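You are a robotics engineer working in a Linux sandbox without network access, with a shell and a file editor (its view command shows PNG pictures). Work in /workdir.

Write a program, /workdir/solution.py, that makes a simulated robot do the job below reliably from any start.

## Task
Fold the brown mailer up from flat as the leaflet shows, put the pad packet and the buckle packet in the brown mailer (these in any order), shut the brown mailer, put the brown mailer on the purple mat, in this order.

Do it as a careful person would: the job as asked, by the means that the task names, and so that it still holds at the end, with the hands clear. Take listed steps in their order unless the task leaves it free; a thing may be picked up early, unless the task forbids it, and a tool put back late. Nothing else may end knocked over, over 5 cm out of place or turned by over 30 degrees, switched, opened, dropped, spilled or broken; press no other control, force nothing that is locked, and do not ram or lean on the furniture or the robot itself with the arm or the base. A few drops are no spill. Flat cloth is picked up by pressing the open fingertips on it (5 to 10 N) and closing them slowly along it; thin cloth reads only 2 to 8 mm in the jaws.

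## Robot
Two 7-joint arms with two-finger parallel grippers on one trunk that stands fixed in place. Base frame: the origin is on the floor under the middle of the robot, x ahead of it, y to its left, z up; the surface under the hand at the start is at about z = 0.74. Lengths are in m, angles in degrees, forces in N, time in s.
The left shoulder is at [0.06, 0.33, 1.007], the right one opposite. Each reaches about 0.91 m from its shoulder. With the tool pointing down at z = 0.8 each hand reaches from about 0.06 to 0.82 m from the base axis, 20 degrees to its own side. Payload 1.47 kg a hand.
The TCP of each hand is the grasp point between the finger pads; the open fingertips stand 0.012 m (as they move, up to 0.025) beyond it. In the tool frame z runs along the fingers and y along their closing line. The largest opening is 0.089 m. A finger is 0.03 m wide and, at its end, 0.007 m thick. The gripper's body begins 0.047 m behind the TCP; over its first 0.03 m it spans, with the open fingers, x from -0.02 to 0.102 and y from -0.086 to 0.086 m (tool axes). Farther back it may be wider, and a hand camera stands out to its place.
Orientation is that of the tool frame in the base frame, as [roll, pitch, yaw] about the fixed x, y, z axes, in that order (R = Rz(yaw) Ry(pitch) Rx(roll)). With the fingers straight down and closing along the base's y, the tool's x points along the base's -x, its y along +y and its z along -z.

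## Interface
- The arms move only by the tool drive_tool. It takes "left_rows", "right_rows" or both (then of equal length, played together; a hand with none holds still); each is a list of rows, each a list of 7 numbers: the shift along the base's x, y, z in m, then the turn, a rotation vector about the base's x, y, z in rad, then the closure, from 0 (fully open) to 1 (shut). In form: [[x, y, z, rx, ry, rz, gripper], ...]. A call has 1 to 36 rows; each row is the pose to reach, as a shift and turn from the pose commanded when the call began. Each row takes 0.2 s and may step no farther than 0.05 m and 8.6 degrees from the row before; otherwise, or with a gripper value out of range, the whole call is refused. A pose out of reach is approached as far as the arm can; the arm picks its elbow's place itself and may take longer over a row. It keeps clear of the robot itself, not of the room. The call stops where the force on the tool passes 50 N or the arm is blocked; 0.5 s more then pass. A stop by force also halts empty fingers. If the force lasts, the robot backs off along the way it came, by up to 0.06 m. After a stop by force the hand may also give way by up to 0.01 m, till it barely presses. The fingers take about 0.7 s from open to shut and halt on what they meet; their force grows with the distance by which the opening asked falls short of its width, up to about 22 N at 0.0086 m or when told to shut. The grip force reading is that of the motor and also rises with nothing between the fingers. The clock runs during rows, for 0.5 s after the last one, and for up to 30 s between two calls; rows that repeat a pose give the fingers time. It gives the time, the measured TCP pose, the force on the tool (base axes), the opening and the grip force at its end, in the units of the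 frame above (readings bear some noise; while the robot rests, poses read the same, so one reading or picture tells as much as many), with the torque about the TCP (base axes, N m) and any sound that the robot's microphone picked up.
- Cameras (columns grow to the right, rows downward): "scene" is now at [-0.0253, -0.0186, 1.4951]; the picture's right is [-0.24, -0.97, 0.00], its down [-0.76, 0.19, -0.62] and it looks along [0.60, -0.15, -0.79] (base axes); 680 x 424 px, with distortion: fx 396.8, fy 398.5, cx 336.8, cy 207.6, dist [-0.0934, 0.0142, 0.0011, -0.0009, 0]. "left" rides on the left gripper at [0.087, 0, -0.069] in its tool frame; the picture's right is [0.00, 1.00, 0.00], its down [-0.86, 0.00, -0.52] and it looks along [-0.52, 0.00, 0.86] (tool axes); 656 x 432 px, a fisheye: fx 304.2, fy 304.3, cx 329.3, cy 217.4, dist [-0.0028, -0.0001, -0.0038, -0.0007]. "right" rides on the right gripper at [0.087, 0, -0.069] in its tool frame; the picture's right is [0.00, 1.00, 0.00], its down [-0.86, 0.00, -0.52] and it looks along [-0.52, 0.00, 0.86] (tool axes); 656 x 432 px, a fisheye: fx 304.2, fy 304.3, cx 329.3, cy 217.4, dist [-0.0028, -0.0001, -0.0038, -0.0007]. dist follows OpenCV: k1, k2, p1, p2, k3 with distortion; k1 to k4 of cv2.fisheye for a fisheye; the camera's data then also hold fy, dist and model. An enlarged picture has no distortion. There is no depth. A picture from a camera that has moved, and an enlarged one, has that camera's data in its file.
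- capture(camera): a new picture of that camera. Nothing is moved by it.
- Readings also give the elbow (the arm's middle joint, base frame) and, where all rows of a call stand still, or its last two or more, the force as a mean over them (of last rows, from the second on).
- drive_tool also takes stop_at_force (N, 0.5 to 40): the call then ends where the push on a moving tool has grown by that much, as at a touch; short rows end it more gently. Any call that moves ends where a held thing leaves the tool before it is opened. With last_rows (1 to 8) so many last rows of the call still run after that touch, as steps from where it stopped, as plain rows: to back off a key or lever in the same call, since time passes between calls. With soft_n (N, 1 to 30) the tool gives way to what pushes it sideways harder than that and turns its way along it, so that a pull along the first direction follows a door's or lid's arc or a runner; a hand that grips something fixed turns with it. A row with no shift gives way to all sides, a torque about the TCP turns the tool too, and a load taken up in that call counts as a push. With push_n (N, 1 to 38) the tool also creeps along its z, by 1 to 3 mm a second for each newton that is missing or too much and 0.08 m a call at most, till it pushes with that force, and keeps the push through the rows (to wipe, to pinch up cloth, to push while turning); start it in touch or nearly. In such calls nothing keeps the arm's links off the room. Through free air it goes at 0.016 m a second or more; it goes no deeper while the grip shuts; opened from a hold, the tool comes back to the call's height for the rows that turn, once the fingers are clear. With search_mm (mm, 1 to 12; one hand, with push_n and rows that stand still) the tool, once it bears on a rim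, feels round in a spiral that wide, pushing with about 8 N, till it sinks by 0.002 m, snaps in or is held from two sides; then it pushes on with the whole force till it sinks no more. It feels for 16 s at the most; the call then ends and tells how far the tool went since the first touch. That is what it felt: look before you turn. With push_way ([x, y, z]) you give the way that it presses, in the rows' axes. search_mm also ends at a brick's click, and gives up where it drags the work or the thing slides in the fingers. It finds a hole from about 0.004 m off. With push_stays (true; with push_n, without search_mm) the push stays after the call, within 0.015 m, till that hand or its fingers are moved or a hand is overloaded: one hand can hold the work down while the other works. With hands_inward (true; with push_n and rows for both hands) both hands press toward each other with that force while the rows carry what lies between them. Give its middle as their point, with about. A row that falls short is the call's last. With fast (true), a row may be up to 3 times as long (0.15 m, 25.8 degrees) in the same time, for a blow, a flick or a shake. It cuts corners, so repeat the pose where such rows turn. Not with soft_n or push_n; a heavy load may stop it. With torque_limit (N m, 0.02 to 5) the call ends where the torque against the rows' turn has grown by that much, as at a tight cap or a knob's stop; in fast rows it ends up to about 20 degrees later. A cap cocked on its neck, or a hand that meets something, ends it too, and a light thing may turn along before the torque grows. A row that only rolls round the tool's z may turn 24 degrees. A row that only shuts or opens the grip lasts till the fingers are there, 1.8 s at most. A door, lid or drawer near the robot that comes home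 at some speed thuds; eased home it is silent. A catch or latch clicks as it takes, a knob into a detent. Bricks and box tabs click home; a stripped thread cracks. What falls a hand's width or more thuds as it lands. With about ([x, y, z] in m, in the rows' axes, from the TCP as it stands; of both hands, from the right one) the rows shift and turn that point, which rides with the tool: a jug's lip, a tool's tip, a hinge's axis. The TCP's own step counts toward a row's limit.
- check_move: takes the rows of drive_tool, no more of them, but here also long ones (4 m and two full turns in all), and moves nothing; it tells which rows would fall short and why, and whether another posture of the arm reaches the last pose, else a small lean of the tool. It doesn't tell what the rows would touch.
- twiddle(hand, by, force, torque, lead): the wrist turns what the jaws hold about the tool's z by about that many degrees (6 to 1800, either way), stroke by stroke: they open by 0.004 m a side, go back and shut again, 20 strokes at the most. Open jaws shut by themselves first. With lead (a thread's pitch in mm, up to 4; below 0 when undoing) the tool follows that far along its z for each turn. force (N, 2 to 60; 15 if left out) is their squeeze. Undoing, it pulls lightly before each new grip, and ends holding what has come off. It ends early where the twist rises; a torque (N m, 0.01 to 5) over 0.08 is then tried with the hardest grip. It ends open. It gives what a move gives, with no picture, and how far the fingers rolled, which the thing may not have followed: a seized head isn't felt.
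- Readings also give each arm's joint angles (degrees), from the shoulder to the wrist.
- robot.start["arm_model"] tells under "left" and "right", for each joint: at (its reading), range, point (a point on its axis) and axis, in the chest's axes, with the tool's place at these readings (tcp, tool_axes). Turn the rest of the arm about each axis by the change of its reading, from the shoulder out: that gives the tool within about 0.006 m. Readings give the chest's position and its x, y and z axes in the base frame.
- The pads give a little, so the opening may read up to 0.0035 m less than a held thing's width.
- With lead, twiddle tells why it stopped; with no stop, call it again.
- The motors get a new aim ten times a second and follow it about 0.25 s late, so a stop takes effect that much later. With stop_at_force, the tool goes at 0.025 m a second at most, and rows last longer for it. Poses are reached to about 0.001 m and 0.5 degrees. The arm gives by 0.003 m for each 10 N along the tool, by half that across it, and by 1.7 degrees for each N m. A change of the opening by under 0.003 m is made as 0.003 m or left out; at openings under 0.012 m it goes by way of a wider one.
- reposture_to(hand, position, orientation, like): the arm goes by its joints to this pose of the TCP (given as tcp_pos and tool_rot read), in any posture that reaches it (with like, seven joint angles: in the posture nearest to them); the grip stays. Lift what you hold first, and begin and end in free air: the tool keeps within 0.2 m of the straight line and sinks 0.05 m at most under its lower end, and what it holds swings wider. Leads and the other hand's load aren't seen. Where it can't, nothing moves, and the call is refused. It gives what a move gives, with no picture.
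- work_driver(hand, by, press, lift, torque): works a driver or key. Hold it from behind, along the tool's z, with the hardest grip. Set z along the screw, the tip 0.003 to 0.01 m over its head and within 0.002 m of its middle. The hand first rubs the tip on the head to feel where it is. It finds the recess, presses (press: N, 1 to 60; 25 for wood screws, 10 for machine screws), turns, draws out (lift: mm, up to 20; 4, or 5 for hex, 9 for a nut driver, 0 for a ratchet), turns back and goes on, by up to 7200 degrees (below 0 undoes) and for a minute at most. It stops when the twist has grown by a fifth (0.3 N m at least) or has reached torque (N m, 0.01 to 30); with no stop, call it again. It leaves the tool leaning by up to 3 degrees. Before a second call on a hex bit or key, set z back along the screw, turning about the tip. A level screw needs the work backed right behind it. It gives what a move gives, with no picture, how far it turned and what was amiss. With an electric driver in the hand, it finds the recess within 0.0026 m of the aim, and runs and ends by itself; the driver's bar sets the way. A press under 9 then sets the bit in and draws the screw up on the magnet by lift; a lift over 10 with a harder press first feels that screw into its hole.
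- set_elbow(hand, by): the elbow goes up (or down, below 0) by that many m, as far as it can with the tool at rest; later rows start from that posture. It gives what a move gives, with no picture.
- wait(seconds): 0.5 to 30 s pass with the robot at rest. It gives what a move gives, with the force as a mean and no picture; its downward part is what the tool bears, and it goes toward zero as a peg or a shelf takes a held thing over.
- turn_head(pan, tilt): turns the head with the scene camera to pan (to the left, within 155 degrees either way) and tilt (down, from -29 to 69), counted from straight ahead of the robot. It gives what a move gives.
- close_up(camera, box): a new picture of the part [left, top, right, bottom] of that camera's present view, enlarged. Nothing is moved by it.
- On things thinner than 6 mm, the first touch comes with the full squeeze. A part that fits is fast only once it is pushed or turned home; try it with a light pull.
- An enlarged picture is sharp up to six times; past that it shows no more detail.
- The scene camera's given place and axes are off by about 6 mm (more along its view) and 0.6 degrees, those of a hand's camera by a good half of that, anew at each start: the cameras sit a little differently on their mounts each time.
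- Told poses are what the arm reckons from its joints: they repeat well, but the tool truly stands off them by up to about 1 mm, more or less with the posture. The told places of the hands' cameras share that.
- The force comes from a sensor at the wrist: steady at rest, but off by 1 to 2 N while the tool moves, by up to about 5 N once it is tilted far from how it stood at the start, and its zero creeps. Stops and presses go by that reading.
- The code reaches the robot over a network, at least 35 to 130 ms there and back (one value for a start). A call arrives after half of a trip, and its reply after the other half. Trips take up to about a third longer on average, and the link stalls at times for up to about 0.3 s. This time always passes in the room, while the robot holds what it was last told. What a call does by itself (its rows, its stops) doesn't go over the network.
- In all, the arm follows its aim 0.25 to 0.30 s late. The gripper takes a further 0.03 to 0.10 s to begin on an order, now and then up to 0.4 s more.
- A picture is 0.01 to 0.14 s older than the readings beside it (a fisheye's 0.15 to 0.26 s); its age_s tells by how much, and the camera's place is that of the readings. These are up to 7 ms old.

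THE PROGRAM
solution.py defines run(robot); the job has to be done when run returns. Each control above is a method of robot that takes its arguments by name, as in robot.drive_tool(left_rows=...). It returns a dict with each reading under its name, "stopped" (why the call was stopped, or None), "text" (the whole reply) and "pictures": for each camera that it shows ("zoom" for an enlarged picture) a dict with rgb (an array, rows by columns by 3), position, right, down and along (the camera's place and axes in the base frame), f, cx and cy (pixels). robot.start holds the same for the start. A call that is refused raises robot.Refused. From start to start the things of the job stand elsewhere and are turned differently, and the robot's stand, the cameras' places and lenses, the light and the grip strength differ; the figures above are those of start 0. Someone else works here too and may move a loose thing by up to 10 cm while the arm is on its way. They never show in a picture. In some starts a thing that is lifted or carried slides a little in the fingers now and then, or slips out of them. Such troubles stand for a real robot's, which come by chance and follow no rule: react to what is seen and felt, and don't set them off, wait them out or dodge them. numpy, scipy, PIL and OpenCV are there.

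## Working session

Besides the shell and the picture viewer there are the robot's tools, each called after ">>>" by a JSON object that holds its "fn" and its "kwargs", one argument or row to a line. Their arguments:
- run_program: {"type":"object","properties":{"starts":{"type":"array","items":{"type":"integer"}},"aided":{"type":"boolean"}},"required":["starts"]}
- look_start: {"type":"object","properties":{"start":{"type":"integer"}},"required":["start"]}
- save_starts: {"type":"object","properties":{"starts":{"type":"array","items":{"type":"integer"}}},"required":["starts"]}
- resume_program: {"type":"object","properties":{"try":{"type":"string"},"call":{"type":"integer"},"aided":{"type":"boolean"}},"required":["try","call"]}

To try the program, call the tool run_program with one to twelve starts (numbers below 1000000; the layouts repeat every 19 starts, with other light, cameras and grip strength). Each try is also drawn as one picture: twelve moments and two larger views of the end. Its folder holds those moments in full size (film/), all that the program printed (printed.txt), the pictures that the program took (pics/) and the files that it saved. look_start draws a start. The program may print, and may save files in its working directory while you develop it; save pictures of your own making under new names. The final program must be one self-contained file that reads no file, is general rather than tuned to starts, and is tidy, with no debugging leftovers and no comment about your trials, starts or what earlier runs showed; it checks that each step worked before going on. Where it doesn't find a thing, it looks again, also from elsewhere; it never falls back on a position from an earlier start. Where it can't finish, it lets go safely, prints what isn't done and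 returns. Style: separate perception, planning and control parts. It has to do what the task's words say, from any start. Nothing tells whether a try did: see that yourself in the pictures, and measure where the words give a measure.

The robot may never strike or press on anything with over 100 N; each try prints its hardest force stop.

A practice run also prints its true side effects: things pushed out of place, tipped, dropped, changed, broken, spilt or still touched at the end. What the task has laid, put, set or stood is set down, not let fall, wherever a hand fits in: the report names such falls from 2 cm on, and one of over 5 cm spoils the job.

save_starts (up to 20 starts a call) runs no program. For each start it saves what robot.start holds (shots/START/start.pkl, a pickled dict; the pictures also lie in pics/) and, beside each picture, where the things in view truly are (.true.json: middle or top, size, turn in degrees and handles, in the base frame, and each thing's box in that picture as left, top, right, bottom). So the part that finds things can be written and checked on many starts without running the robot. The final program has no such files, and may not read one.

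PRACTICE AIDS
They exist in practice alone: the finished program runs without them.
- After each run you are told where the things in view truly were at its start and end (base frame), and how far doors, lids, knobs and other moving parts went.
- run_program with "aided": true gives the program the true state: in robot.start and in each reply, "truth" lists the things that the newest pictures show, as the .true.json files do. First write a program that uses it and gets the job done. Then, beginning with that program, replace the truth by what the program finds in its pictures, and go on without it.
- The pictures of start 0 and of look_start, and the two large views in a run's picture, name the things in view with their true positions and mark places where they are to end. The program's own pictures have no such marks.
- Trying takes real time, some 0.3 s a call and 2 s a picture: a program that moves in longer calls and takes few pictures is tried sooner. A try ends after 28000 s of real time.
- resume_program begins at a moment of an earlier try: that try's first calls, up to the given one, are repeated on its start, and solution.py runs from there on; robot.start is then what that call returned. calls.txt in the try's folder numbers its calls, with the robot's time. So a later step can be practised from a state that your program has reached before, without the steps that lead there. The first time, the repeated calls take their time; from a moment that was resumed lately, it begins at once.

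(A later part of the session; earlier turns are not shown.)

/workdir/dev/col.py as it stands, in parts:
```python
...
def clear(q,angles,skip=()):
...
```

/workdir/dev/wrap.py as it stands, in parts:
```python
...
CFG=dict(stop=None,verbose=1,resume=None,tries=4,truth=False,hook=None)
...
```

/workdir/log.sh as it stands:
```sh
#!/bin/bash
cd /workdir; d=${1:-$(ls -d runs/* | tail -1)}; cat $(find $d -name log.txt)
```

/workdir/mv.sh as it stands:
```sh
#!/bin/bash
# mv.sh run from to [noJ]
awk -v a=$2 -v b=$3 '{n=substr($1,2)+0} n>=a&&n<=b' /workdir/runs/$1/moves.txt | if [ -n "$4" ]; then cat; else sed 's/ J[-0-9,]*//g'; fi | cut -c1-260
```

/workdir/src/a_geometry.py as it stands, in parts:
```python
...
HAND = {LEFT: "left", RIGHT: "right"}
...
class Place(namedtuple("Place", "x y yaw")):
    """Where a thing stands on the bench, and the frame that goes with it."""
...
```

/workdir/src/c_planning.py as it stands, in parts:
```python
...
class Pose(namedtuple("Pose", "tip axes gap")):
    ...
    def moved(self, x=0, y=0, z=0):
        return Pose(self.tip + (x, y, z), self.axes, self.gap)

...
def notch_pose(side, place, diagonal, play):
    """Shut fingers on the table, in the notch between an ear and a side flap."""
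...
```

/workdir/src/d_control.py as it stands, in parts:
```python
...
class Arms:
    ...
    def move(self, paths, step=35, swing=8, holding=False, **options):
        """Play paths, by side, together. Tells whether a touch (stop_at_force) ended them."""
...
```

>>> {"fn": "run_program", "kwargs": {
  "starts": [10,8,0,9],
  "aided": true
}}

```text
start 10: the program ran to its end; ended at 365 s after 169 calls; force stops 2, the hardest at 56 N; side effects: spares box left roll is still touched; picture: runs/052_start10/film.png
truly, at the start (base frame, m): brown mailer middle [0.483, 0.019, 0.741], turned -103.0 degrees; pad packet middle [0.728, 0.32, 0.748], turned -75.0 degrees; brown mailer inside top [0.486, 0.018, 0.743], turned -103.0 degrees; buckle packet middle [0.71, 0.427, 0.748], turned -177.0 degrees; purple mat top [0.57, -0.35, 0.742], turned -90.0 degrees; brown mailer right wall top middle [0.449, -0.126, 0.741], turned to -0.0 degrees (shut 90.0, open 0.0); brown mailer right outer wall middle [0.456, -0.095, 0.741], turned to -0.0 degrees (shut 90.0, open 0.0); brown mailer right inner wall middle [0.441, -0.156, 0.741], turned to -0.0 degrees (shut 90.0, open 0.0); brown mailer right front ear middle [0.382, -0.068, 0.741], turned to -0.0 degrees (shut 90.0, open 0.0); brown mailer right back ear middle [0.535, -0.104, 0.741], turned to 0.0 degrees (shut 90.0, open 0.0); brown mailer front wall middle [0.405, 0.037, 0.741], turned to 0.0 degrees (shut 90.0, open 0.0); brown mailer back wall middle [0.561, 0.0, 0.741], turned to -0.0 degrees (shut 90.0, open 0.0); brown mailer right lid wing middle [0.615, -0.113, 0.741], turned to 0.0 degrees (shut 90.0, open 0.0); lamp box middle [0.46, 0.771, 0.761], turned -3.0 degrees; brown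 mailer lid middle [0.637, -0.017, 0.741], turned to -0.0 degrees (shut 90.0, open 0.0); pad box middle [0.46, 0.859, 0.756], turned -2.0 degrees
truly, at the end (base frame, m): brown mailer middle [0.47, -0.004, 0.741], turned -93.0 degrees; pad packet middle [0.728, 0.32, 0.748], turned -75.0 degrees; brown mailer inside top [0.474, -0.004, 0.743], turned -93.0 degrees; buckle packet middle [0.71, 0.427, 0.748], turned -177.0 degrees; purple mat top [0.57, -0.35, 0.742], turned -90.0 degrees; brown mailer left inner wall middle [0.474, 0.078, 0.772], turned to 101.0 degrees (shut 90.0, open 0.0); brown mailer left wall top middle [0.475, 0.081, 0.799], turned to 78.1 degrees (shut 90.0, open 0.0); brown mailer left outer wall middle [0.475, 0.085, 0.77], turned to 89.6 degrees (shut 90.0, open 0.0); brown mailer left front ear middle [0.444, 0.083, 0.77], turned to 89.4 degrees (shut 90.0, open 0.0); brown mailer left back ear middle [0.505, 0.08, 0.77], turned to 89.4 degrees (shut 90.0, open 0.0); brown mailer front wall middle [0.416, 0.0, 0.77], turned to 86.4 degrees (shut 90.0, open 0.0); brown mailer back wall middle [0.523, -0.007, 0.77], turned to 86.3 degrees (shut 90.0, open 0.0); brown mailer left lid wing middle [0.533, 0.09, 0.849], turned to -0.9 degrees (shut 90.0, open 0.0); brown mailer lid middle [0.527, -0.007, 0.848], turned to 0.8 degrees (shut 90.0, open 0.0); brown mailer right front ear middle [0.434, -0.088, 0.77], turned to 87.0 degrees (shut 90.0, open 0.0); brown mailer right back ear middle [0.495, -0.091, 0.77], turned to 86.9 degrees (shut 90.0, open 0.0)
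truly, parts that move: brown mailer right wall top turns from 90 (shut) to 0 (open) degrees: -0 at the start, -0 to 74.1 on the way, 41.3 at the end; brown mailer right outer wall turns from 90 (shut) to 0 (open) degrees: -0 at the start, -0 to 90.4 on the way, 51.3 at the end; brown mailer right inner wall turns from 90 (shut) to 0 (open) degrees: -0 at the start, -0 to 120.9 on the way, 71.6 at the end; brown mailer right front ear turns from 90 (shut) to 0 (open) degrees: -0 at the start, -59.5 to 163.2 on the way, 87 at the end; brown mailer right back ear turns from 90 (shut) to 0 (open) degrees: 0 at the start, -49 to 156.6 on the way, 86.9 at the end; brown mailer front wall turns from 90 (shut) to 0 (open) degrees: 0 at the start, 0 to 155.3 on the way, 86.4 at the end; brown mailer back wall turns from 90 (shut) to 0 (open) degrees: -0 at the start, -0 to 154.5 on the way, 86.3 at the end; brown mailer right lid wing turns from 90 (shut) to 0 (open) degrees: 0 at the start, 0 to 1.4 on the way, 0.5 at the end

start 8: the program ran to its end; ended at 97 s after 50 calls; force stops 2, the hardest at 50 N; side effects: none; picture: runs/052_start8/film.png
truly, at the start (base frame, m): brown mailer middle [0.43, -0.156, 0.742], turned -60.0 degrees; pad packet middle [0.345, 0.15, 0.748], turned 4.0 degrees; brown mailer inside top [0.434, -0.154, 0.743], turned -60.0 degrees; buckle packet middle [0.55, 0.197, 0.748], turned -36.0 degrees; purple mat top [0.47, -0.45, 0.742], turned -90.0 degrees; brown mailer right inner wall middle [0.52, -0.311, 0.743], turned to 0.0 degrees (shut 90.0, open 0.0); brown mailer right wall top middle [0.505, -0.285, 0.743], turned to 0.0 degrees (shut 90.0, open 0.0); brown mailer right outer wall middle [0.489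, -0.257, 0.742], turned to 1.1 degrees (shut 90.0, open 0.0); brown mailer right front ear middle [0.416, -0.288, 0.742], turned to -0.0 degrees (shut 90.0, open 0.0); brown mailer left lid wing middle [0.518, 0.008, 0.742], turned to 0.0 degrees (shut 90.0, open 0.0); brown mailer left back ear middle [0.444, -0.024, 0.742], turned to 0.0 degrees (shut 90.0, open 0.0); brown mailer right back ear middle [0.552, -0.209, 0.742], turned to -0.0 degrees (shut 90.0, open 0.0); brown mailer left inner wall middle [0.34, 0.0, 0.742], turned to 0.0 degrees (shut 90.0, open 0.0); brown mailer left wall top middle [0.355, -0.027, 0.742], turned to 0.0 degrees (shut 90.0, open 0.0); brown mailer left outer wall middle [0.371, -0.055, 0.742], turned to 0.0 degrees (shut 90.0, open 0.0); brown mailer lid middle [0.567, -0.076, 0.742], turned to -0.0 degrees (shut 90.0, open 0.0)
truly, at the end (base frame, m): brown mailer middle [0.401, 0.014, 0.742], turned -82.0 degrees; pad packet middle [0.45, 0.297, 0.748], turned 4.0 degrees; brown mailer inside top [0.405, 0.014, 0.743], turned -82.0 degrees; buckle packet middle [0.573, 0.249, 0.748], turned -36.0 degrees; purple mat top [0.47, -0.45, 0.742], turned -90.0 degrees; brown mailer right front ear middle [0.337, -0.103, 0.742], turned to -0.0 degrees (shut 90.0, open 0.0); brown mailer left back ear middle [0.465, 0.131, 0.742], turned to -0.0 degrees (shut 90.0, open 0.0); brown mailer left wall top middle [0.381, 0.161, 0.742], turned to 0.3 degrees (shut 90.0, open 0.0); brown mailer left inner wall middle [0.377, 0.192, 0.742], turned to 0.1 degrees (shut 90.0, open 0.0); brown mailer left outer wall middle [0.385, 0.13, 0.742], turned to -0.1 degrees (shut 90.0, open 0.0); brown mailer right wall top middle [0.421, -0.134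, 0.742], turned to 0.1 degrees (shut 90.0, open 0.0); brown mailer right inner wall middle [0.425, -0.165, 0.742], turned to 0.1 degrees (shut 90.0, open 0.0); brown mailer right outer wall middle [0.417, -0.102, 0.742], turned to -0.0 degrees (shut 90.0, open 0.0); brown mailer left lid wing middle [0.545, 0.132, 0.742], turned to 0.1 degrees (shut 90.0, open 0.0); brown mailer front wall middle [0.322, 0.003, 0.742], turned to -0.1 degrees (shut 90.0, open 0.0); brown mailer left front ear middle [0.309, 0.11, 0.742], turned to 0.0 degrees (shut 90.0, open 0.0)
truly, parts that move: brown mailer right inner wall turns from 90 (shut) to 0 (open) degrees: 0 at the start, 0 to 0.1 on the way, 0.1 at the end; brown mailer right wall top turns from 90 (shut) to 0 (open) degrees: 0 at the start, 0 to 0.1 on the way, 0.1 at the end; brown mailer right outer wall turns from 90 (shut) to 0 (open) degrees: 1.1 at the start, 0 to 1.1 on the way, -0 at the end; brown mailer right front ear turns from 90 (shut) to 0 (open) degrees: -0 at the start, -0 to -0 on the way, -0 at the end; brown mailer left lid wing turns from 90 (shut) to 0 (open) degrees: 0 at the start, 0 to 0.1 on the way, 0.1 at the end; brown mailer left back ear turns from 90 (shut) to 0 (open) degrees: 0 at the start, -0.1 to 0.1 on the way, -0 at the end; brown mailer right back ear turns from 90 (shut) to 0 (open) degrees: -0 at the start, -0 to -0 on the way, 0 at the end; brown mailer left inner wall turns from 90 (shut) to 0 (open) degrees: 0 at the start, 0 to 0.1 on the way, 0.1 at the end

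start 0: the program ran to its end; ended at 386 s after 188 calls; force stops 1, the hardest at 56 N; side effects: spares box left roll is still touched; picture: runs/052_start0/film.png
truly, at the start (base frame, m): brown mailer middle [0.697, -0.086, 0.741], turned 92.0 degrees; pad packet middle [0.518, 0.122, 0.748], turned -80.0 degrees; brown mailer inside top [0.693, -0.086, 0.743], turned 92.0 degrees; buckle packet middle [0.478, 0.209, 0.748], turned -5.0 degrees; purple mat top [0.62, -0.45, 0.742], turned -90.0 degrees; brown mailer right lid wing middle [0.535, 0.006, 0.741], turned to 0.0 degrees (shut 90.0, open 0.0); brown mailer left lid wing middle [0.542, -0.189, 0.741], turned to 0.0 degrees (shut 90.0, open 0.0); brown mailer right back ear middle [0.615, 0.019, 0.741], turned to 0.0 degrees (shut 90.0, open 0.0); brown mailer tuck flap middle [0.464, -0.094, 0.741], turned to -0.0 degrees (shut 90.0, open 0.0); brown mailer lid middle [0.539, -0.091, 0.741], turned to -0.0 degrees (shut 90.0, open 0.0); brown mailer left back ear middle [0.623, -0.196, 0.741], turned to 0.0 degrees (shut 90.0, open 0.0); brown mailer right inner wall middle [0.691, 0.094, 0.741], turned to -0.0 degrees (shut 90.0, open 0.0); brown mailer right wall top middle [0.692, 0.063, 0.741], turned to -0.0 degrees (shut 90.0, open 0.0); brown mailer right outer wall middle [0.693, 0.031, 0.741], turned to -0.0 degrees (shut 90.0, open 0.0); brown mailer back wall middle [0.617, -0.089, 0.741], turned to -0.0 degrees (shut 90.0, open 0.0); brown mailer left wall top middle [0.703, -0.235, 0.741], turned to -0.0 degrees (shut 90.0, open 0.0)
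truly, at the end (base frame, m): brown mailer middle [0.477, 0.001, 0.741], turned -92.0 degrees; pad packet middle [0.572, 0.294, 0.748], turned -80.0 degrees; brown mailer inside top [0.481, 0.001, 0.743], turned -92.0 degrees; buckle packet middle [0.448, 0.273, 0.748], turned -5.0 degrees; purple mat top [0.62, -0.45, 0.742], turned -90.0 degrees; brown mailer left inner wall middle [0.48, 0.082, 0.772], turned to 102.0 degrees (shut 90.0, open 0.0); brown mailer left wall top middle [0.48, 0.086, 0.799], turned to 77.1 degrees (shut 90.0, open 0.0); brown mailer left outer wall middle [0.48, 0.089, 0.77], turned to 89.6 degrees (shut 90.0, open 0.0); brown mailer left front ear middle [0.448, 0.087, 0.771], turned to 89.4 degrees (shut 90.0, open 0.0); brown mailer left back ear middle [0.512, 0.085, 0.771], turned to 89.4 degrees (shut 90.0, open 0.0); brown mailer front wall middle [0.422, 0.003, 0.77], turned to 83.7 degrees (shut 90.0, open 0.0); brown mailer back wall middle [0.532, -0.001, 0.77], turned to 83.5 degrees (shut 90.0, open 0.0); brown mailer left lid wing middle [0.544, 0.096, 0.848], turned to -0.8 degrees (shut 90.0, open 0.0); brown mailer lid middle [0.54, -0.001, 0.848], turned to 0.8 degrees (shut 90.0, open 0.0); brown mailer right front ear middle [0.441, -0.084, 0.771], turned to 87.1 degrees (shut 90.0, open 0.0); brown mailer right back ear middle [0.506, -0.086, 0.771], turned to 87.1 degrees (shut 90.0, open 0.0)
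truly, parts that move: brown mailer right lid wing turns from 90 (shut) to 0 (open) degrees: 0 at the start, 0 to 1.4 on the way, 0.3 at the end; brown mailer left lid wing turns from 90 (shut) to 0 (open) degrees: 0 at the start, -4.6 to 0.3 on the way, -0.8 at the end; brown mailer right back ear turns from 90 (shut) to 0 (open) degrees: 0 at the start, -53.7 to 157.4 on the way, 87.1 at the end; brown mailer tuck flap turns from 90 (shut) to 0 (open) degrees: -0 at the start, -0 to -0 on the way, -0 at the end; brown mailer lid turns from 90 (shut) to 0 (open) degrees: -0 at the start, -4.6 to 13.8 on the way, 0.8 at the end; brown mailer left back ear turns from 90 (shut) to 0 (open) degrees: 0 at the start, -53.7 to 158.5 on the way, 89.4 at the end; brown mailer right inner wall turns from 90 (shut) to 0 (open) degrees: -0 at the start, -1.2 to 121.5 on the way, 71.9 at the end; brown mailer right wall top turns from 90 (shut) to 0 (open) degrees: -0 at the start, -1.1 to 73 on the way, 39.1 at the end

start 9: the program ran to its end; ended at 59 s after 27 calls; force stops 2, the hardest at 50 N; side effects: none; picture: runs/052_start9/film.png
truly, at the start (base frame, m): brown mailer middle [0.458, -0.076, 0.741], turned -19.0 degrees; pad packet middle [0.355, 0.307, 0.748], turned 22.0 degrees; brown mailer inside top [0.46, -0.072, 0.743], turned -19.0 degrees; buckle packet middle [0.64, 0.28, 0.748], turned 134.0 degrees; purple mat top [0.47, -0.35, 0.742], turned -90.0 degrees; brown mailer left lid wing middle [0.418, 0.106, 0.741], turned to 0.0 degrees (shut 90.0, open 0.0); brown mailer front wall middle [0.432, -0.151, 0.741], turned to 0.0 degrees (shut 90.0, open 0.0); brown mailer tuck flap middle [0.535, 0.144, 0.741], turned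 to -0.0 degrees (shut 90.0, open 0.0); brown mailer lid middle [0.51, 0.074, 0.741], turned to -0.0 degrees (shut 90.0, open 0.0); brown mailer left front ear middle [0.331, -0.115, 0.741], turned to -0.0 degrees (shut 90.0, open 0.0); brown mailer right front ear middle [0.534, -0.186, 0.741], turned to -0.0 degrees (shut 90.0, open 0.0); brown mailer left back ear middle [0.383, 0.034, 0.741], turned to 0.0 degrees (shut 90.0, open 0.0); brown mailer back wall middle [0.485, 0.0, 0.741], turned to -0.0 degrees (shut 90.0, open 0.0); brown mailer left outer wall middle [0.348, -0.038, 0.741], turned to -0.0 degrees (shut 90.0, open 0.0); brown mailer right outer wall middle [0.569, -0.115, 0.741], turned to -0.0 degrees (shut 90.0, open 0.0); brown mailer left wall top middle [0.318, -0.027, 0.741], turned to -0.0 degrees (shut 90.0, open 0.0)
truly, at the end (base frame, m): brown mailer middle [0.38, -0.029, 0.742], turned -85.0 degrees; pad packet middle [0.355, 0.307, 0.748], turned 22.0 degrees; brown mailer inside top [0.384, -0.028, 0.743], turned -85.0 degrees; buckle packet middle [0.64, 0.28, 0.748], turned 134.0 degrees; purple mat top [0.47, -0.35, 0.742], turned -90.0 degrees; brown mailer left back ear middle [0.448, 0.085, 0.742], turned to -0.0 degrees (shut 90.0, open 0.0); brown mailer right front ear middle [0.311, -0.143, 0.742], turned to -0.0 degrees (shut 90.0, open 0.0); brown mailer left wall top middle [0.366, 0.12, 0.742], turned to 0.0 degrees (shut 90.0, open 0.0); brown mailer right inner wall middle [0.396, -0.208, 0.742], turned to 0.1 degrees (shut 90.0, open 0.0); brown mailer right wall top middle [0.393, -0.177, 0.742], turned to -0.1 degrees (shut 90.0, open 0.0); brown mailer left outer wall middle [0.369, 0.088, 0.742], turned to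 -0.0 degrees (shut 90.0, open 0.0); brown mailer left inner wall middle [0.364, 0.15, 0.742], turned to 0.0 degrees (shut 90.0, open 0.0); brown mailer right outer wall middle [0.39, -0.145, 0.742], turned to 0.0 degrees (shut 90.0, open 0.0); brown mailer left lid wing middle [0.529, 0.083, 0.742], turned to 0.0 degrees (shut 90.0, open 0.0); brown mailer back wall middle [0.46, -0.021, 0.742], turned to 0.1 degrees (shut 90.0, open 0.0); brown mailer left front ear middle [0.292, 0.071, 0.742], turned to 0.0 degrees (shut 90.0, open 0.0)
truly, parts that move: brown mailer left lid wing turns from 90 (shut) to 0 (open) degrees: 0 at the start, 0 to 0 on the way, 0 at the end; brown mailer front wall turns from 90 (shut) to 0 (open) degrees: 0 at the start, -0.2 to 0 on the way, -0.2 at the end; brown mailer tuck flap turns from 90 (shut) to 0 (open) degrees: -0 at the start, -0 to -0 on the way, 0 at the end; brown mailer lid turns from 90 (shut) to 0 (open) degrees: -0 at the start, -0 to -0 on the way, 0 at the end; brown mailer left front ear turns from 90 (shut) to 0 (open) degrees: -0 at the start, -0 to -0 on the way, 0 at the end; brown mailer right front ear turns from 90 (shut) to 0 (open) degrees: -0 at the start, -0.1 to -0 on the way, -0 at the end; brown mailer left back ear turns from 90 (shut) to 0 (open) degrees: 0 at the start, 0 to 0.1 on the way, -0 at the end; brown mailer back wall turns from 90 (shut) to 0 (open) degrees: -0 at the start, -0 to 0.1 on the way, 0.1 at the end
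```

```bash
cd /workdir; for d in runs/052*; do echo $d; grep -v "track err -\?[01]\.[0-9],-\?[01]\.[0-9]," $d/log.txt | cut -c1-170; done
```

```text
runs/052_start0
#0 t=0 real=0 lay the blank out
  #5 find 88.3,700.4,-177.6 err 2.3,3.4,0.3
  #7 packet pad scene 0.78 err 2.1,-2.9,0.0
  #10 packet pad left 0.93 err 1.4,1.0,0.0
  #19 packet buckle scene 0.88 err 1.9,-2.9,1.0
  #22 packet buckle left 0.88 err -1.7,2.4,0.0
  #31 find 88.0,700.5,-177.6 err 1.9,3.3,0.2
  #34 find -63.1,563.1,-96.5 err 2.5,1.1,0.5
  #36 find -51.9,553.4,-86.2 err 2.7,1.4,0.4
  #39 find -24.3,482.8,-5.7 err 3.9,-0.2,0.6
  #41 find 2.0,476.8,1.0 err 4.2,0.2,0.4
  #53 calib True err 0.3,-0.7,0.1
#53 t=99 real=241 fold the front wall up
  #79 read 90 {'fron': 89, 'LFE': -28, 'RFE': -28}
#79 t=154 real=388 fold the back wall up
  #112 read 92 {'back': 88, 'LBE': -24, 'RBE': -24}
  #112 read 72 {'fron': 77}
#112 t=228 real=602 fold the right ears in
  #128 read 78 {'back': 75}
  #128 read 80 {'fron': 80}
  #128 read 96 {'RBE': 91}
  #128 read 96 {'RFE': 94}
#128 t=262 real=673 roll the right wall over
  #129 read flat {'RW': 0, 'RC': 0, 'RL': 0}
#145 t=302 real=758 fold the left ears in
  #154 read 82 {'back': 80}
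  #154 read 82 {'fron': 81}
  #154 read 92 {'LBE': 91}
  #154 read 96 {'LFE': 94}
#154 t=326 real=827 roll the left wall over
  #155 read flat {'LW': 0, 'LC': 0, 'LL': 0}
#168 t=362 real=958 lock the side walls
  #182 read rolled {'LW': 90, 'LC': 70, 'LL': 109}
  #183 read sprung {'RW': 51, 'RC': 39, 'RL': 72}
  #183 HITCH a side wall did not lock
  #184 read sprung {'RW': 51, 'RC': 39, 'RL': 72}
  #188 ['press', 'hold_down'] ['heard: click', 'stopped in row 5 (left hand): the force on the tool passed its limit at 56 N (the readings are from after the stop); the c
  #188 HITCH stopped in row 5 (left hand): the force on the tool passed its limit at 56 N (the readings are from after the stop); the commanded pose is now the measured o
GIVEUP stopped in row 5 (left hand): the force on the tool passed its limit at 56 N (the readings are from after the stop); the commanded pose is now the measured one
runs/052_start10
#0 t=0 real=0 lay the blank out
  #5 find -24.1,492.7,-13.5 err -5.1,10.0,-0.3
  #8 find -23.4,492.5,-13.4 err -4.4,9.7,-0.1
  #9 ['drag', 'lay_out'] ['stopped in row 9 (left hand): the force on the tool passed its limit at 50 N (the readings are from after the stop); the commanded pose is now 
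  #9 HITCH stopped in row 9 (left hand): the force on the tool passed its limit at 50 N (the readings are from after the stop); the commanded pose is now the measured one
  #18 find -27.1,493.6,-13.0 err -5.1,10.2,-0.2
  #21 find -26.7,493.4,-13.0 err -4.8,10.0,-0.2
  #23 find -4.0,481.4,-1.5 err -4.2,9.6,-0.3
  #35 calib True err 0.8,-0.5,-0.0
#35 t=65 real=134 fold the front wall up
  #61 read 93 {'fron': 89, 'LFE': -30, 'RFE': -30}
#61 t=120 real=287 fold the back wall up
  #94 read 92 {'back': 88, 'LBE': -22, 'RBE': -22}
  #94 read 72 {'fron': 78}
#94 t=196 real=505 fold the right ears in
  #109 read 76 {'back': 75}
  #109 read 82 {'fron': 81}
  #109 read 96 {'RBE': 90}
  #109 read 104 {'RFE': 94}
#109 t=230 real=602 roll the right wall over
  #110 read flat {'RW': 0, 'RC': 0, 'RL': 0}
#126 t=272 real=696 fold the left ears in
  #135 read 82 {'back': 80}
  #135 read 82 {'fron': 81}
  #135 read 92 {'LBE': 92}
  #135 read 96 {'LFE': 95}
#135 t=301 real=765 roll the left wall over
  #136 read flat {'LW': 0, 'LC': -1, 'LL': 1}
#149 t=339 real=877 lock the side walls
  #163 read rolled {'LW': 90, 'LC': 71, 'LL': 108}
  #164 read sprung {'RW': 51, 'RC': 41, 'RL': 72}
  #164 HITCH a side wall did not lock
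  #165 read sprung {'RW': 51, 'RC': 41, 'RL': 72}
  #169 ['press', 'hold_down'] ['heard: click', 'stopped in row 5 (left hand): the force on the tool passed its limit at 56 N (the readings are from after the stop); the c
  #169 HITCH stopped in row 5 (left hand): the force on the tool passed its limit at 56 N (the readings are from after the stop); the commanded pose is now the measured o
GIVEUP stopped in row 5 (left hand): the force on the tool passed its limit at 56 N (the readings are from after the stop); the commanded pose is now the measured one
runs/052_start8
#0 t=0 real=0 lay the blank out
  #5 find 152.9,417.0,29.7 err -3.0,-13.0,-0.3
  #7 packet pad scene 0.80 err -0.9,-10.6,0.0
  #10 packet pad left 0.71 err 0.1,4.6,0.0
  #19 packet buckle scene 0.87 err -1.0,-10.5,-1.0
  #22 packet buckle left 0.83 err 2.1,3.5,-1.0
  #31 find 152.6,417.1,29.7 err -3.4,-12.9,-0.2
  #34 find 45.4,354.2,22.2 err -3.5,-12.5,-0.8
  #36 find -13.6,386.7,7.0 err -3.8,-11.3,-0.6
  #37 ['drag', 'lay_out'] ['stopped in row 7 (right hand): the force on the tool passed its limit at 50 N (the readings are from after the stop); the commanded pose is no
  #37 HITCH stopped in row 7 (right hand): the force on the tool passed its limit at 50 N (the readings are from after the stop); the commanded pose is now the measured o
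  #46 find -17.1,389.8,7.1 err -3.3,-11.2,-0.6
  #49 find -17.2,389.8,7.1 err -3.4,-11.2,-0.5
  #50 ['drag', 'lay_out'] ['stopped in row 7 (right hand): the force on the tool passed its limit at 50 N (the readings are from after the stop); the commanded pose is no
  #50 HITCH stopped in row 7 (right hand): the force on the tool passed its limit at 50 N (the readings are from after the stop); the commanded pose is now the measured o
GIVEUP stopped in row 7 (right hand): the force on the tool passed its limit at 50 N (the readings are from after the stop); the commanded pose is now the measured one
runs/052_start9
#0 t=0 real=0 lay the blank out
  #5 find 84.6,460.1,71.2 err 8.4,2.1,0.4
  #8 find 84.1,460.5,71.1 err 8.1,2.3,0.4
  #11 find 40.9,351.7,22.9 err 9.5,0.3,0.7
  #13 find 32.9,380.2,5.8 err 9.6,1.1,0.7
  #14 ['drag', 'lay_out'] ['stopped in row 7 (right hand): the force on the tool passed its limit at 50 N (the readings are from after the stop); the commanded pose is no
  #14 HITCH stopped in row 7 (right hand): the force on the tool passed its limit at 50 N (the readings are from after the stop); the commanded pose is now the measured o
  #23 find 38.2,380.5,5.8 err 9.2,1.5,0.7
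  #26 find 38.0,380.4,5.7 err 9.1,1.5,0.6
  #27 ['drag', 'lay_out'] ['stopped in row 7 (right hand): the force on the tool passed its limit at 50 N (the readings are from after the stop); the commanded pose is no
  #27 HITCH stopped in row 7 (right hand): the force on the tool passed its limit at 50 N (the readings are from after the stop); the commanded pose is now the measured o
GIVEUP stopped in row 7 (right hand): the force on the tool passed its limit at 50 N (the readings are from after the stop); the commanded pose is now the measured one
```

```bash
cd /workdir; ./mv.sh 052_start9 6 14;./mv.sh 052_start9 27 27; ./mv.sh 052_start10 9 9; ./mv.sh 052_start8 32 37;  ./mv.sh 052_start0 32 40; ./mv.sh 052_start10 148 162
```

```text
#6 repose<drag l -57.7,329.7,99.8 g88.8 F0.0,0.1,-0.2 | 
#7 repose<drag r 222.0,594.7,99.8 g88.8 F-0.1,-0.2,-0.3 | 
#9 drag<lay_out l -162.3,488.3,-0.2 g0.0 F-0.2,-0.1,0.3 r 158.4,321.6,2.6 g0.0 F-2.1,3.0,9.3 |  box 30.1,359.1,20.4
#10 drag<lay_out l -169.3,496.5,39.8 g0.0 F0.2,-0.1,-0.1 r 169.6,311.0,39.7 g0.0 F-0.2,-0.4,0.0 |  box 31.3,351.4,22.2
#12 drag<lay_out l -169.8,496.8,39.7 g0.0 F0.0,0.5,-0.3 r 169.0,310.8,39.6 g0.0 F-0.1,0.0,0.2 |  box 23.4,379.1,5.1
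#14 drag<lay_out l -135.0,448.2,-0.1 g0.0 F-0.2,-0.6,0.0 r 203.6,312.2,0.0 g0.0 F-0.1,-0.2,0.0 |  box 26.6,378.4,5.8
#27 drag<lay_out l -125.0,444.4,0.2 g0.0 F0.1,0.1,0.1 r 203.4,316.2,0.2 g0.0 F0.3,-0.2,0.2 | 
#9 drag<lay_out l -199.7,449.1,0.0 g0.0 F0.8,0.0,1.2 r 149.4,537.0,0.1 g0.0 F-0.6,0.0,0.1 | 
#32 drag<lay_out l -169.9,476.7,7.3 g0.0 F-0.1,-0.1,-0.1 r 169.6,290.8,7.3 g0.0 F-0.1,-0.2,0.4 |  box 48.9,366.7,23.0
#33 drag<lay_out l -169.3,476.7,39.1 g0.0 F-0.2,0.3,-0.1 r 169.8,291.0,39.2 g0.0 F0.0,0.1,0.4 | 
#35 drag<lay_out l -169.8,476.4,39.5 g0.0 F0.0,-0.2,0.1 r 170.0,290.7,39.4 g0.0 F-0.1,-0.1,0.0 |  box -9.8,398.0,7.6
#37 drag<lay_out l -178.1,447.1,0.1 g0.0 F0.1,0.0,-0.1 r 152.2,327.0,-0.2 g0.0 F-0.5,0.3,1.5 | 
#32 drag<lay_out l -144.4,426.8,2.2 g0.0 F-2.3,2.7,7.4 r 36.7,700.8,4.7 g0.0 F2.1,-0.6,5.2 |  box -61.0,573.0,-108.0
#33 drag<lay_out l -123.3,370.8,39.6 g0.0 F0.1,0.2,0.2 r 20.4,731.5,43.4 g0.0 F0.2,0.0,-0.5 |  box -65.7,562.0,-96.9
#35 drag<lay_out l -123.1,370.9,39.7 g0.0 F0.0,0.0,0.2 r 20.2,732.1,43.0 g0.0 F0.2,0.0,-0.3 |  box -54.6,552.0,-86.7
#37 drag<lay_out l -167.5,457.1,2.3 g0.0 F-1.9,2.3,6.8 r 139.1,571.8,-0.2 g0.0 F0.6,-1.8,3.4 |  box -22.6,516.8,-13.9
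#38 drag<lay_out l -170.0,381.9,39.3 g0.0 F0.1,0.0,0.2 r 169.7,567.7,38.8 g0.0 F0.0,0.0,0.0 |  box -28.2,483.0,-6.3
#40 drag<lay_out l -169.5,381.7,39.2 g0.0 F0.3,-0.4,0.0 r 169.8,567.2,39.3 g0.0 F0.0,-0.1,0.0 |  box -2.2,476.6,0.7
#148 roll_side l -85.8,-20.1,22.7 g9.2 F-2.3,0.1,-2.2 | LW=90 LC=70 LL=110 RC=62 RL=117
#149 roll_side l -85.3,-19.2,19.8 g9.2 F-4.7,-0.6,4.3 | 
#150 lock_sides l -85.2,-19.2,19.8 g9.2 F-5.6,-1.0,9.7 r 84.5,-19.2,20.1 g9.2 F4.7,-1.5,12.6 | 
#151 lock_sides l -85.1,-19.2,19.8 g9.2 F-8.0,-2.3,16.3 r 84.5,-19.2,20.1 g9.2 F7.4,-3.1,19.5 | 
#152 lock_sides l -85.1,-19.2,19.7 g9.2 F-10.1,-3.7,22.7 r 84.5,-19.1,20.0 g9.2 F9.8,-4.6,26.2 | 
#153 lock_sides l -85.0,-19.1,19.7 g9.2 F-12.5,-5.3,29.2 r 84.5,-19.0,19.7 g9.2 F12.2,-6.4,32.3 | RC=64
#154 lock_sides l -85.1,-19.1,19.7 g9.2 F-15.1,-7.3,35.7 r 84.2,-18.6,17.7 g9.2 F12.9,-6.7,33.8 | RC=67 RL=113
#155 lock_sides l -84.8,-18.8,18.9 g9.2 F-17.1,-8.9,40.7 r 84.4,-17.8,15.2 g9.2 F13.4,-5.9,34.4 | 
#156 wait<lock_sides  | LC=74 LL=107 RC=71 RL=109
#157 let_go<lock_sides l -85.0,-20.4,104.2 g83.5 F0.0,0.3,-0.2 | LC=71 RC=72 RL=108 box 0.5,470.9,-3.3
#158 let_go<lock_sides l -168.9,-34.5,119.8 g83.5 F0.4,0.0,-0.2 | back=82
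#159 repose<stand_aside l -249.1,-41.6,169.4 g83.5 F0.1,-0.1,-0.1 | RC=74 RL=106
#160 let_go<lock_sides r 85.1,-19.9,98.5 g83.5 F0.5,0.5,-0.2 | RW=51 RC=41 RL=72 RFE=87 RBE=87 box 5.0,468.5,-3.4
#161 let_go<lock_sides r 170.7,-34.9,119.8 g83.5 F0.4,0.3,0.0 | 
#162 repose<stand_aside r 249.4,-15.3,169.6 g83.5 F0.0,0.2,-0.1 | 
```

```bash
cd /workdir; sed -n 26,28p runs/052_start9/calls.txt | cut -c1-200; cat > dev/hook.py <<'E'
def _hook(job,spy):
    A=job.arms; job.steps.clear(); P=Place(38.0,380.4,5.7)
    def N(play,z=0,p=P): return {s:notch_pose(s,p,-1,play).moved(z=z) for s in HAND}
    def go(*L,**k): A.move({s:[l[s] for l in L] for s in HAND},**k)
    go(N(24,40),N(24,8),N(24,0))
    for play in (20,16,13,10,8,6,4,2): go(N(play))
    for k in range(1,4): go(*[N(2,0,Place(38-10*(k-1+t),380.4+8*(k-1+t),5.7)) for t in (.25,.5,.75,1)])
CFG['hook']=_hook
E
./mk "truth=True,tries=2"
```

```text
26 55.6 s capture
27 58.8 s drive_tool
```

>>> {"fn": "resume_program", "kwargs": {
  "try": "052_start9",
  "call": 26,
  "aided": true
}}

```text
start 9: the program ran to its end; ended at 68 s after 12 calls; force stops 1, the hardest at 50 N; side effects: spares box right front ear is still touched; spares box right inner is still touched; picture: runs/053_start9/film.png
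truly, at the start (base frame, m): brown mailer middle [0.458, -0.076, 0.741], turned -19.0 degrees; pad packet middle [0.355, 0.307, 0.748], turned 22.0 degrees; brown mailer inside top [0.46, -0.072, 0.743], turned -19.0 degrees; buckle packet middle [0.64, 0.28, 0.748], turned 134.0 degrees; purple mat top [0.47, -0.35, 0.742], turned -90.0 degrees; brown mailer left lid wing middle [0.418, 0.106, 0.741], turned to 0.0 degrees (shut 90.0, open 0.0); brown mailer front wall middle [0.432, -0.151, 0.741], turned to 0.0 degrees (shut 90.0, open 0.0); brown mailer tuck flap middle [0.535, 0.144, 0.741], turned to -0.0 degrees (shut 90.0, open 0.0); brown mailer lid middle [0.51, 0.074, 0.741], turned to -0.0 degrees (shut 90.0, open 0.0); brown mailer left front ear middle [0.331, -0.115, 0.741], turned to -0.0 degrees (shut 90.0, open 0.0); brown mailer right front ear middle [0.534, -0.186, 0.741], turned to -0.0 degrees (shut 90.0, open 0.0); brown mailer left back ear middle [0.383, 0.034, 0.741], turned to 0.0 degrees (shut 90.0, open 0.0); brown mailer back wall middle [0.485, 0.0, 0.741], turned to -0.0 degrees (shut 90.0, open 0.0); brown mailer left outer wall middle [0.348, -0.038, 0.741], turned to -0.0 degrees (shut 90.0, open 0.0); brown mailer right outer wall middle [0.569, -0.115, 0.741], turned to -0.0 degrees (shut 90.0, open 0.0); brown mailer left wall top middle [0.318, -0.027, 0.741], turned to -0.0 degrees (shut 90.0, open 0.0)
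truly, at the end (base frame, m): brown mailer middle [0.397, -0.009, 0.742], turned -84.0 degrees; pad packet middle [0.355, 0.307, 0.748], turned 22.0 degrees; brown mailer inside top [0.401, -0.009, 0.743], turned -84.0 degrees; buckle packet middle [0.64, 0.28, 0.748], turned 134.0 degrees; purple mat top [0.47, -0.35, 0.742], turned -90.0 degrees; brown mailer left back ear middle [0.463, 0.106, 0.742], turned to 0.1 degrees (shut 90.0, open 0.0); brown mailer right front ear middle [0.331, -0.125, 0.742], turned to -0.0 degrees (shut 90.0, open 0.0); brown mailer right wall top middle [0.413, -0.157, 0.742], turned to -0.2 degrees (shut 90.0, open 0.0); brown mailer right outer wall middle [0.41, -0.126, 0.742], turned to 0.0 degrees (shut 90.0, open 0.0); brown mailer right inner wall middle [0.417, -0.188, 0.742], turned to 0.2 degrees (shut 90.0, open 0.0); brown mailer left wall top middle [0.381, 0.139, 0.742], turned to 0.0 degrees (shut 90.0, open 0.0); brown mailer left outer wall middle [0.384, 0.107, 0.742], turned to 0.0 degrees (shut 90.0, open 0.0); brown mailer left inner wall middle [0.377, 0.169, 0.742], turned to 0.0 degrees (shut 90.0, open 0.0); brown mailer left lid wing middle [0.544, 0.105, 0.742], turned to 0.0 degrees (shut 90.0, open 0.0); brown mailer back wall middle [0.477, -0.001, 0.742], turned to -0.0 degrees (shut 90.0, open 0.0); brown mailer front wall middle [0.318, -0.018, 0.742], turned to 0.0 degrees (shut 90.0, open 0.0)
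truly, parts that move: brown mailer left lid wing turns from 90 (shut) to 0 (open) degrees: 0 at the start, 0 to 0 on the way, 0 at the end; brown mailer front wall turns from 90 (shut) to 0 (open) degrees: 0 at the start, -0.2 to 0 on the way, 0 at the end; brown mailer tuck flap turns from 90 (shut) to 0 (open) degrees: -0 at the start, -0 to -0 on the way, 0 at the end; brown mailer lid turns from 90 (shut) to 0 (open) degrees: -0 at the start, -0 to -0 on the way, 0 at the end; brown mailer left front ear turns from 90 (shut) to 0 (open) degrees: -0 at the start, -0 to -0 on the way, 0 at the end; brown mailer right front ear turns from 90 (shut) to 0 (open) degrees: -0 at the start, -0.1 to -0 on the way, -0 at the end; brown mailer left back ear turns from 90 (shut) to 0 (open) degrees: 0 at the start, 0 to 0.1 on the way, 0.1 at the end; brown mailer back wall turns from 90 (shut) to 0 (open) degrees: -0 at the start, -0 to 0.1 on the way, -0 at the end
```

```bash
cd /workdir; ./log.sh; ./mv.sh 053_start9 1 30
```

```text
#12 t=68 real=22 END
#1 go<_hook l -139.6,455.5,-0.3 g0.0 F-0.4,0.5,1.2 r 217.4,305.6,0.3 g0.0 F-0.1,0.0,0.2 |  box 28.9,378.9,5.1 pad -307.0,355.0,112.0 z8 t0 buc -280.0,640.0,-136.0 z8 t0 pur 350.0,470.0,0.0 z2 tNone
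#2 go<_hook l -135.2,452.4,-0.1 g0.0 F-0.4,0.3,-0.2 r 212.2,308.5,0.0 g0.0 F0.1,0.2,0.1 | 
#3 go<_hook l -130.7,449.2,0.1 g0.0 F-0.2,0.4,-0.3 r 207.5,312.3,0.0 g0.0 F0.3,0.0,0.1 | 
#4 go<_hook l -127.2,446.4,-0.1 g0.0 F-0.1,0.5,0.4 r 204.4,315.2,-0.1 g0.0 F0.0,0.0,0.1 | 
#5 go<_hook l -123.6,443.8,-0.1 g0.0 F0.0,0.0,0.0 r 201.5,318.3,0.0 g0.0 F0.0,0.1,0.3 | 
#6 go<_hook l -121.8,441.9,0.3 g0.0 F-0.2,0.5,-0.3 r 199.5,319.9,0.1 g0.0 F0.1,0.0,0.1 | 
#7 go<_hook l -121.3,440.0,0.0 g0.0 F-2.9,1.2,0.4 r 197.2,322.0,-0.1 g0.0 F0.3,-0.1,0.2 |  box 30.0,377.7,5.8
#8 go<_hook l -120.7,439.3,0.0 g0.0 F-6.1,1.5,1.4 r 194.9,322.9,0.1 g0.0 F0.3,0.0,0.3 | 
#9 go<_hook l -120.3,438.3,0.0 g0.0 F-8.2,2.3,1.8 r 192.9,325.4,0.1 g0.0 F0.1,0.0,0.1 | 
#10 go<_hook l -125.1,443.9,-0.1 g0.0 F0.1,0.3,-0.3 r 182.0,333.8,0.0 g0.0 F0.1,-0.2,0.1 |  box 28.8,381.8,6.3
#11 go<_hook l -135.6,452.5,-0.1 g0.0 F0.2,0.3,0.1 r 173.0,341.3,-0.1 g0.0 F0.9,-0.3,2.0 |  box 20.0,389.0,6.3
#12 go<_hook l -145.2,460.5,-0.1 g0.0 F-0.1,0.2,-0.1 r 162.6,349.0,-0.2 g0.0 F0.7,-0.7,1.5 |  box 9.4,397.0,6.3
```

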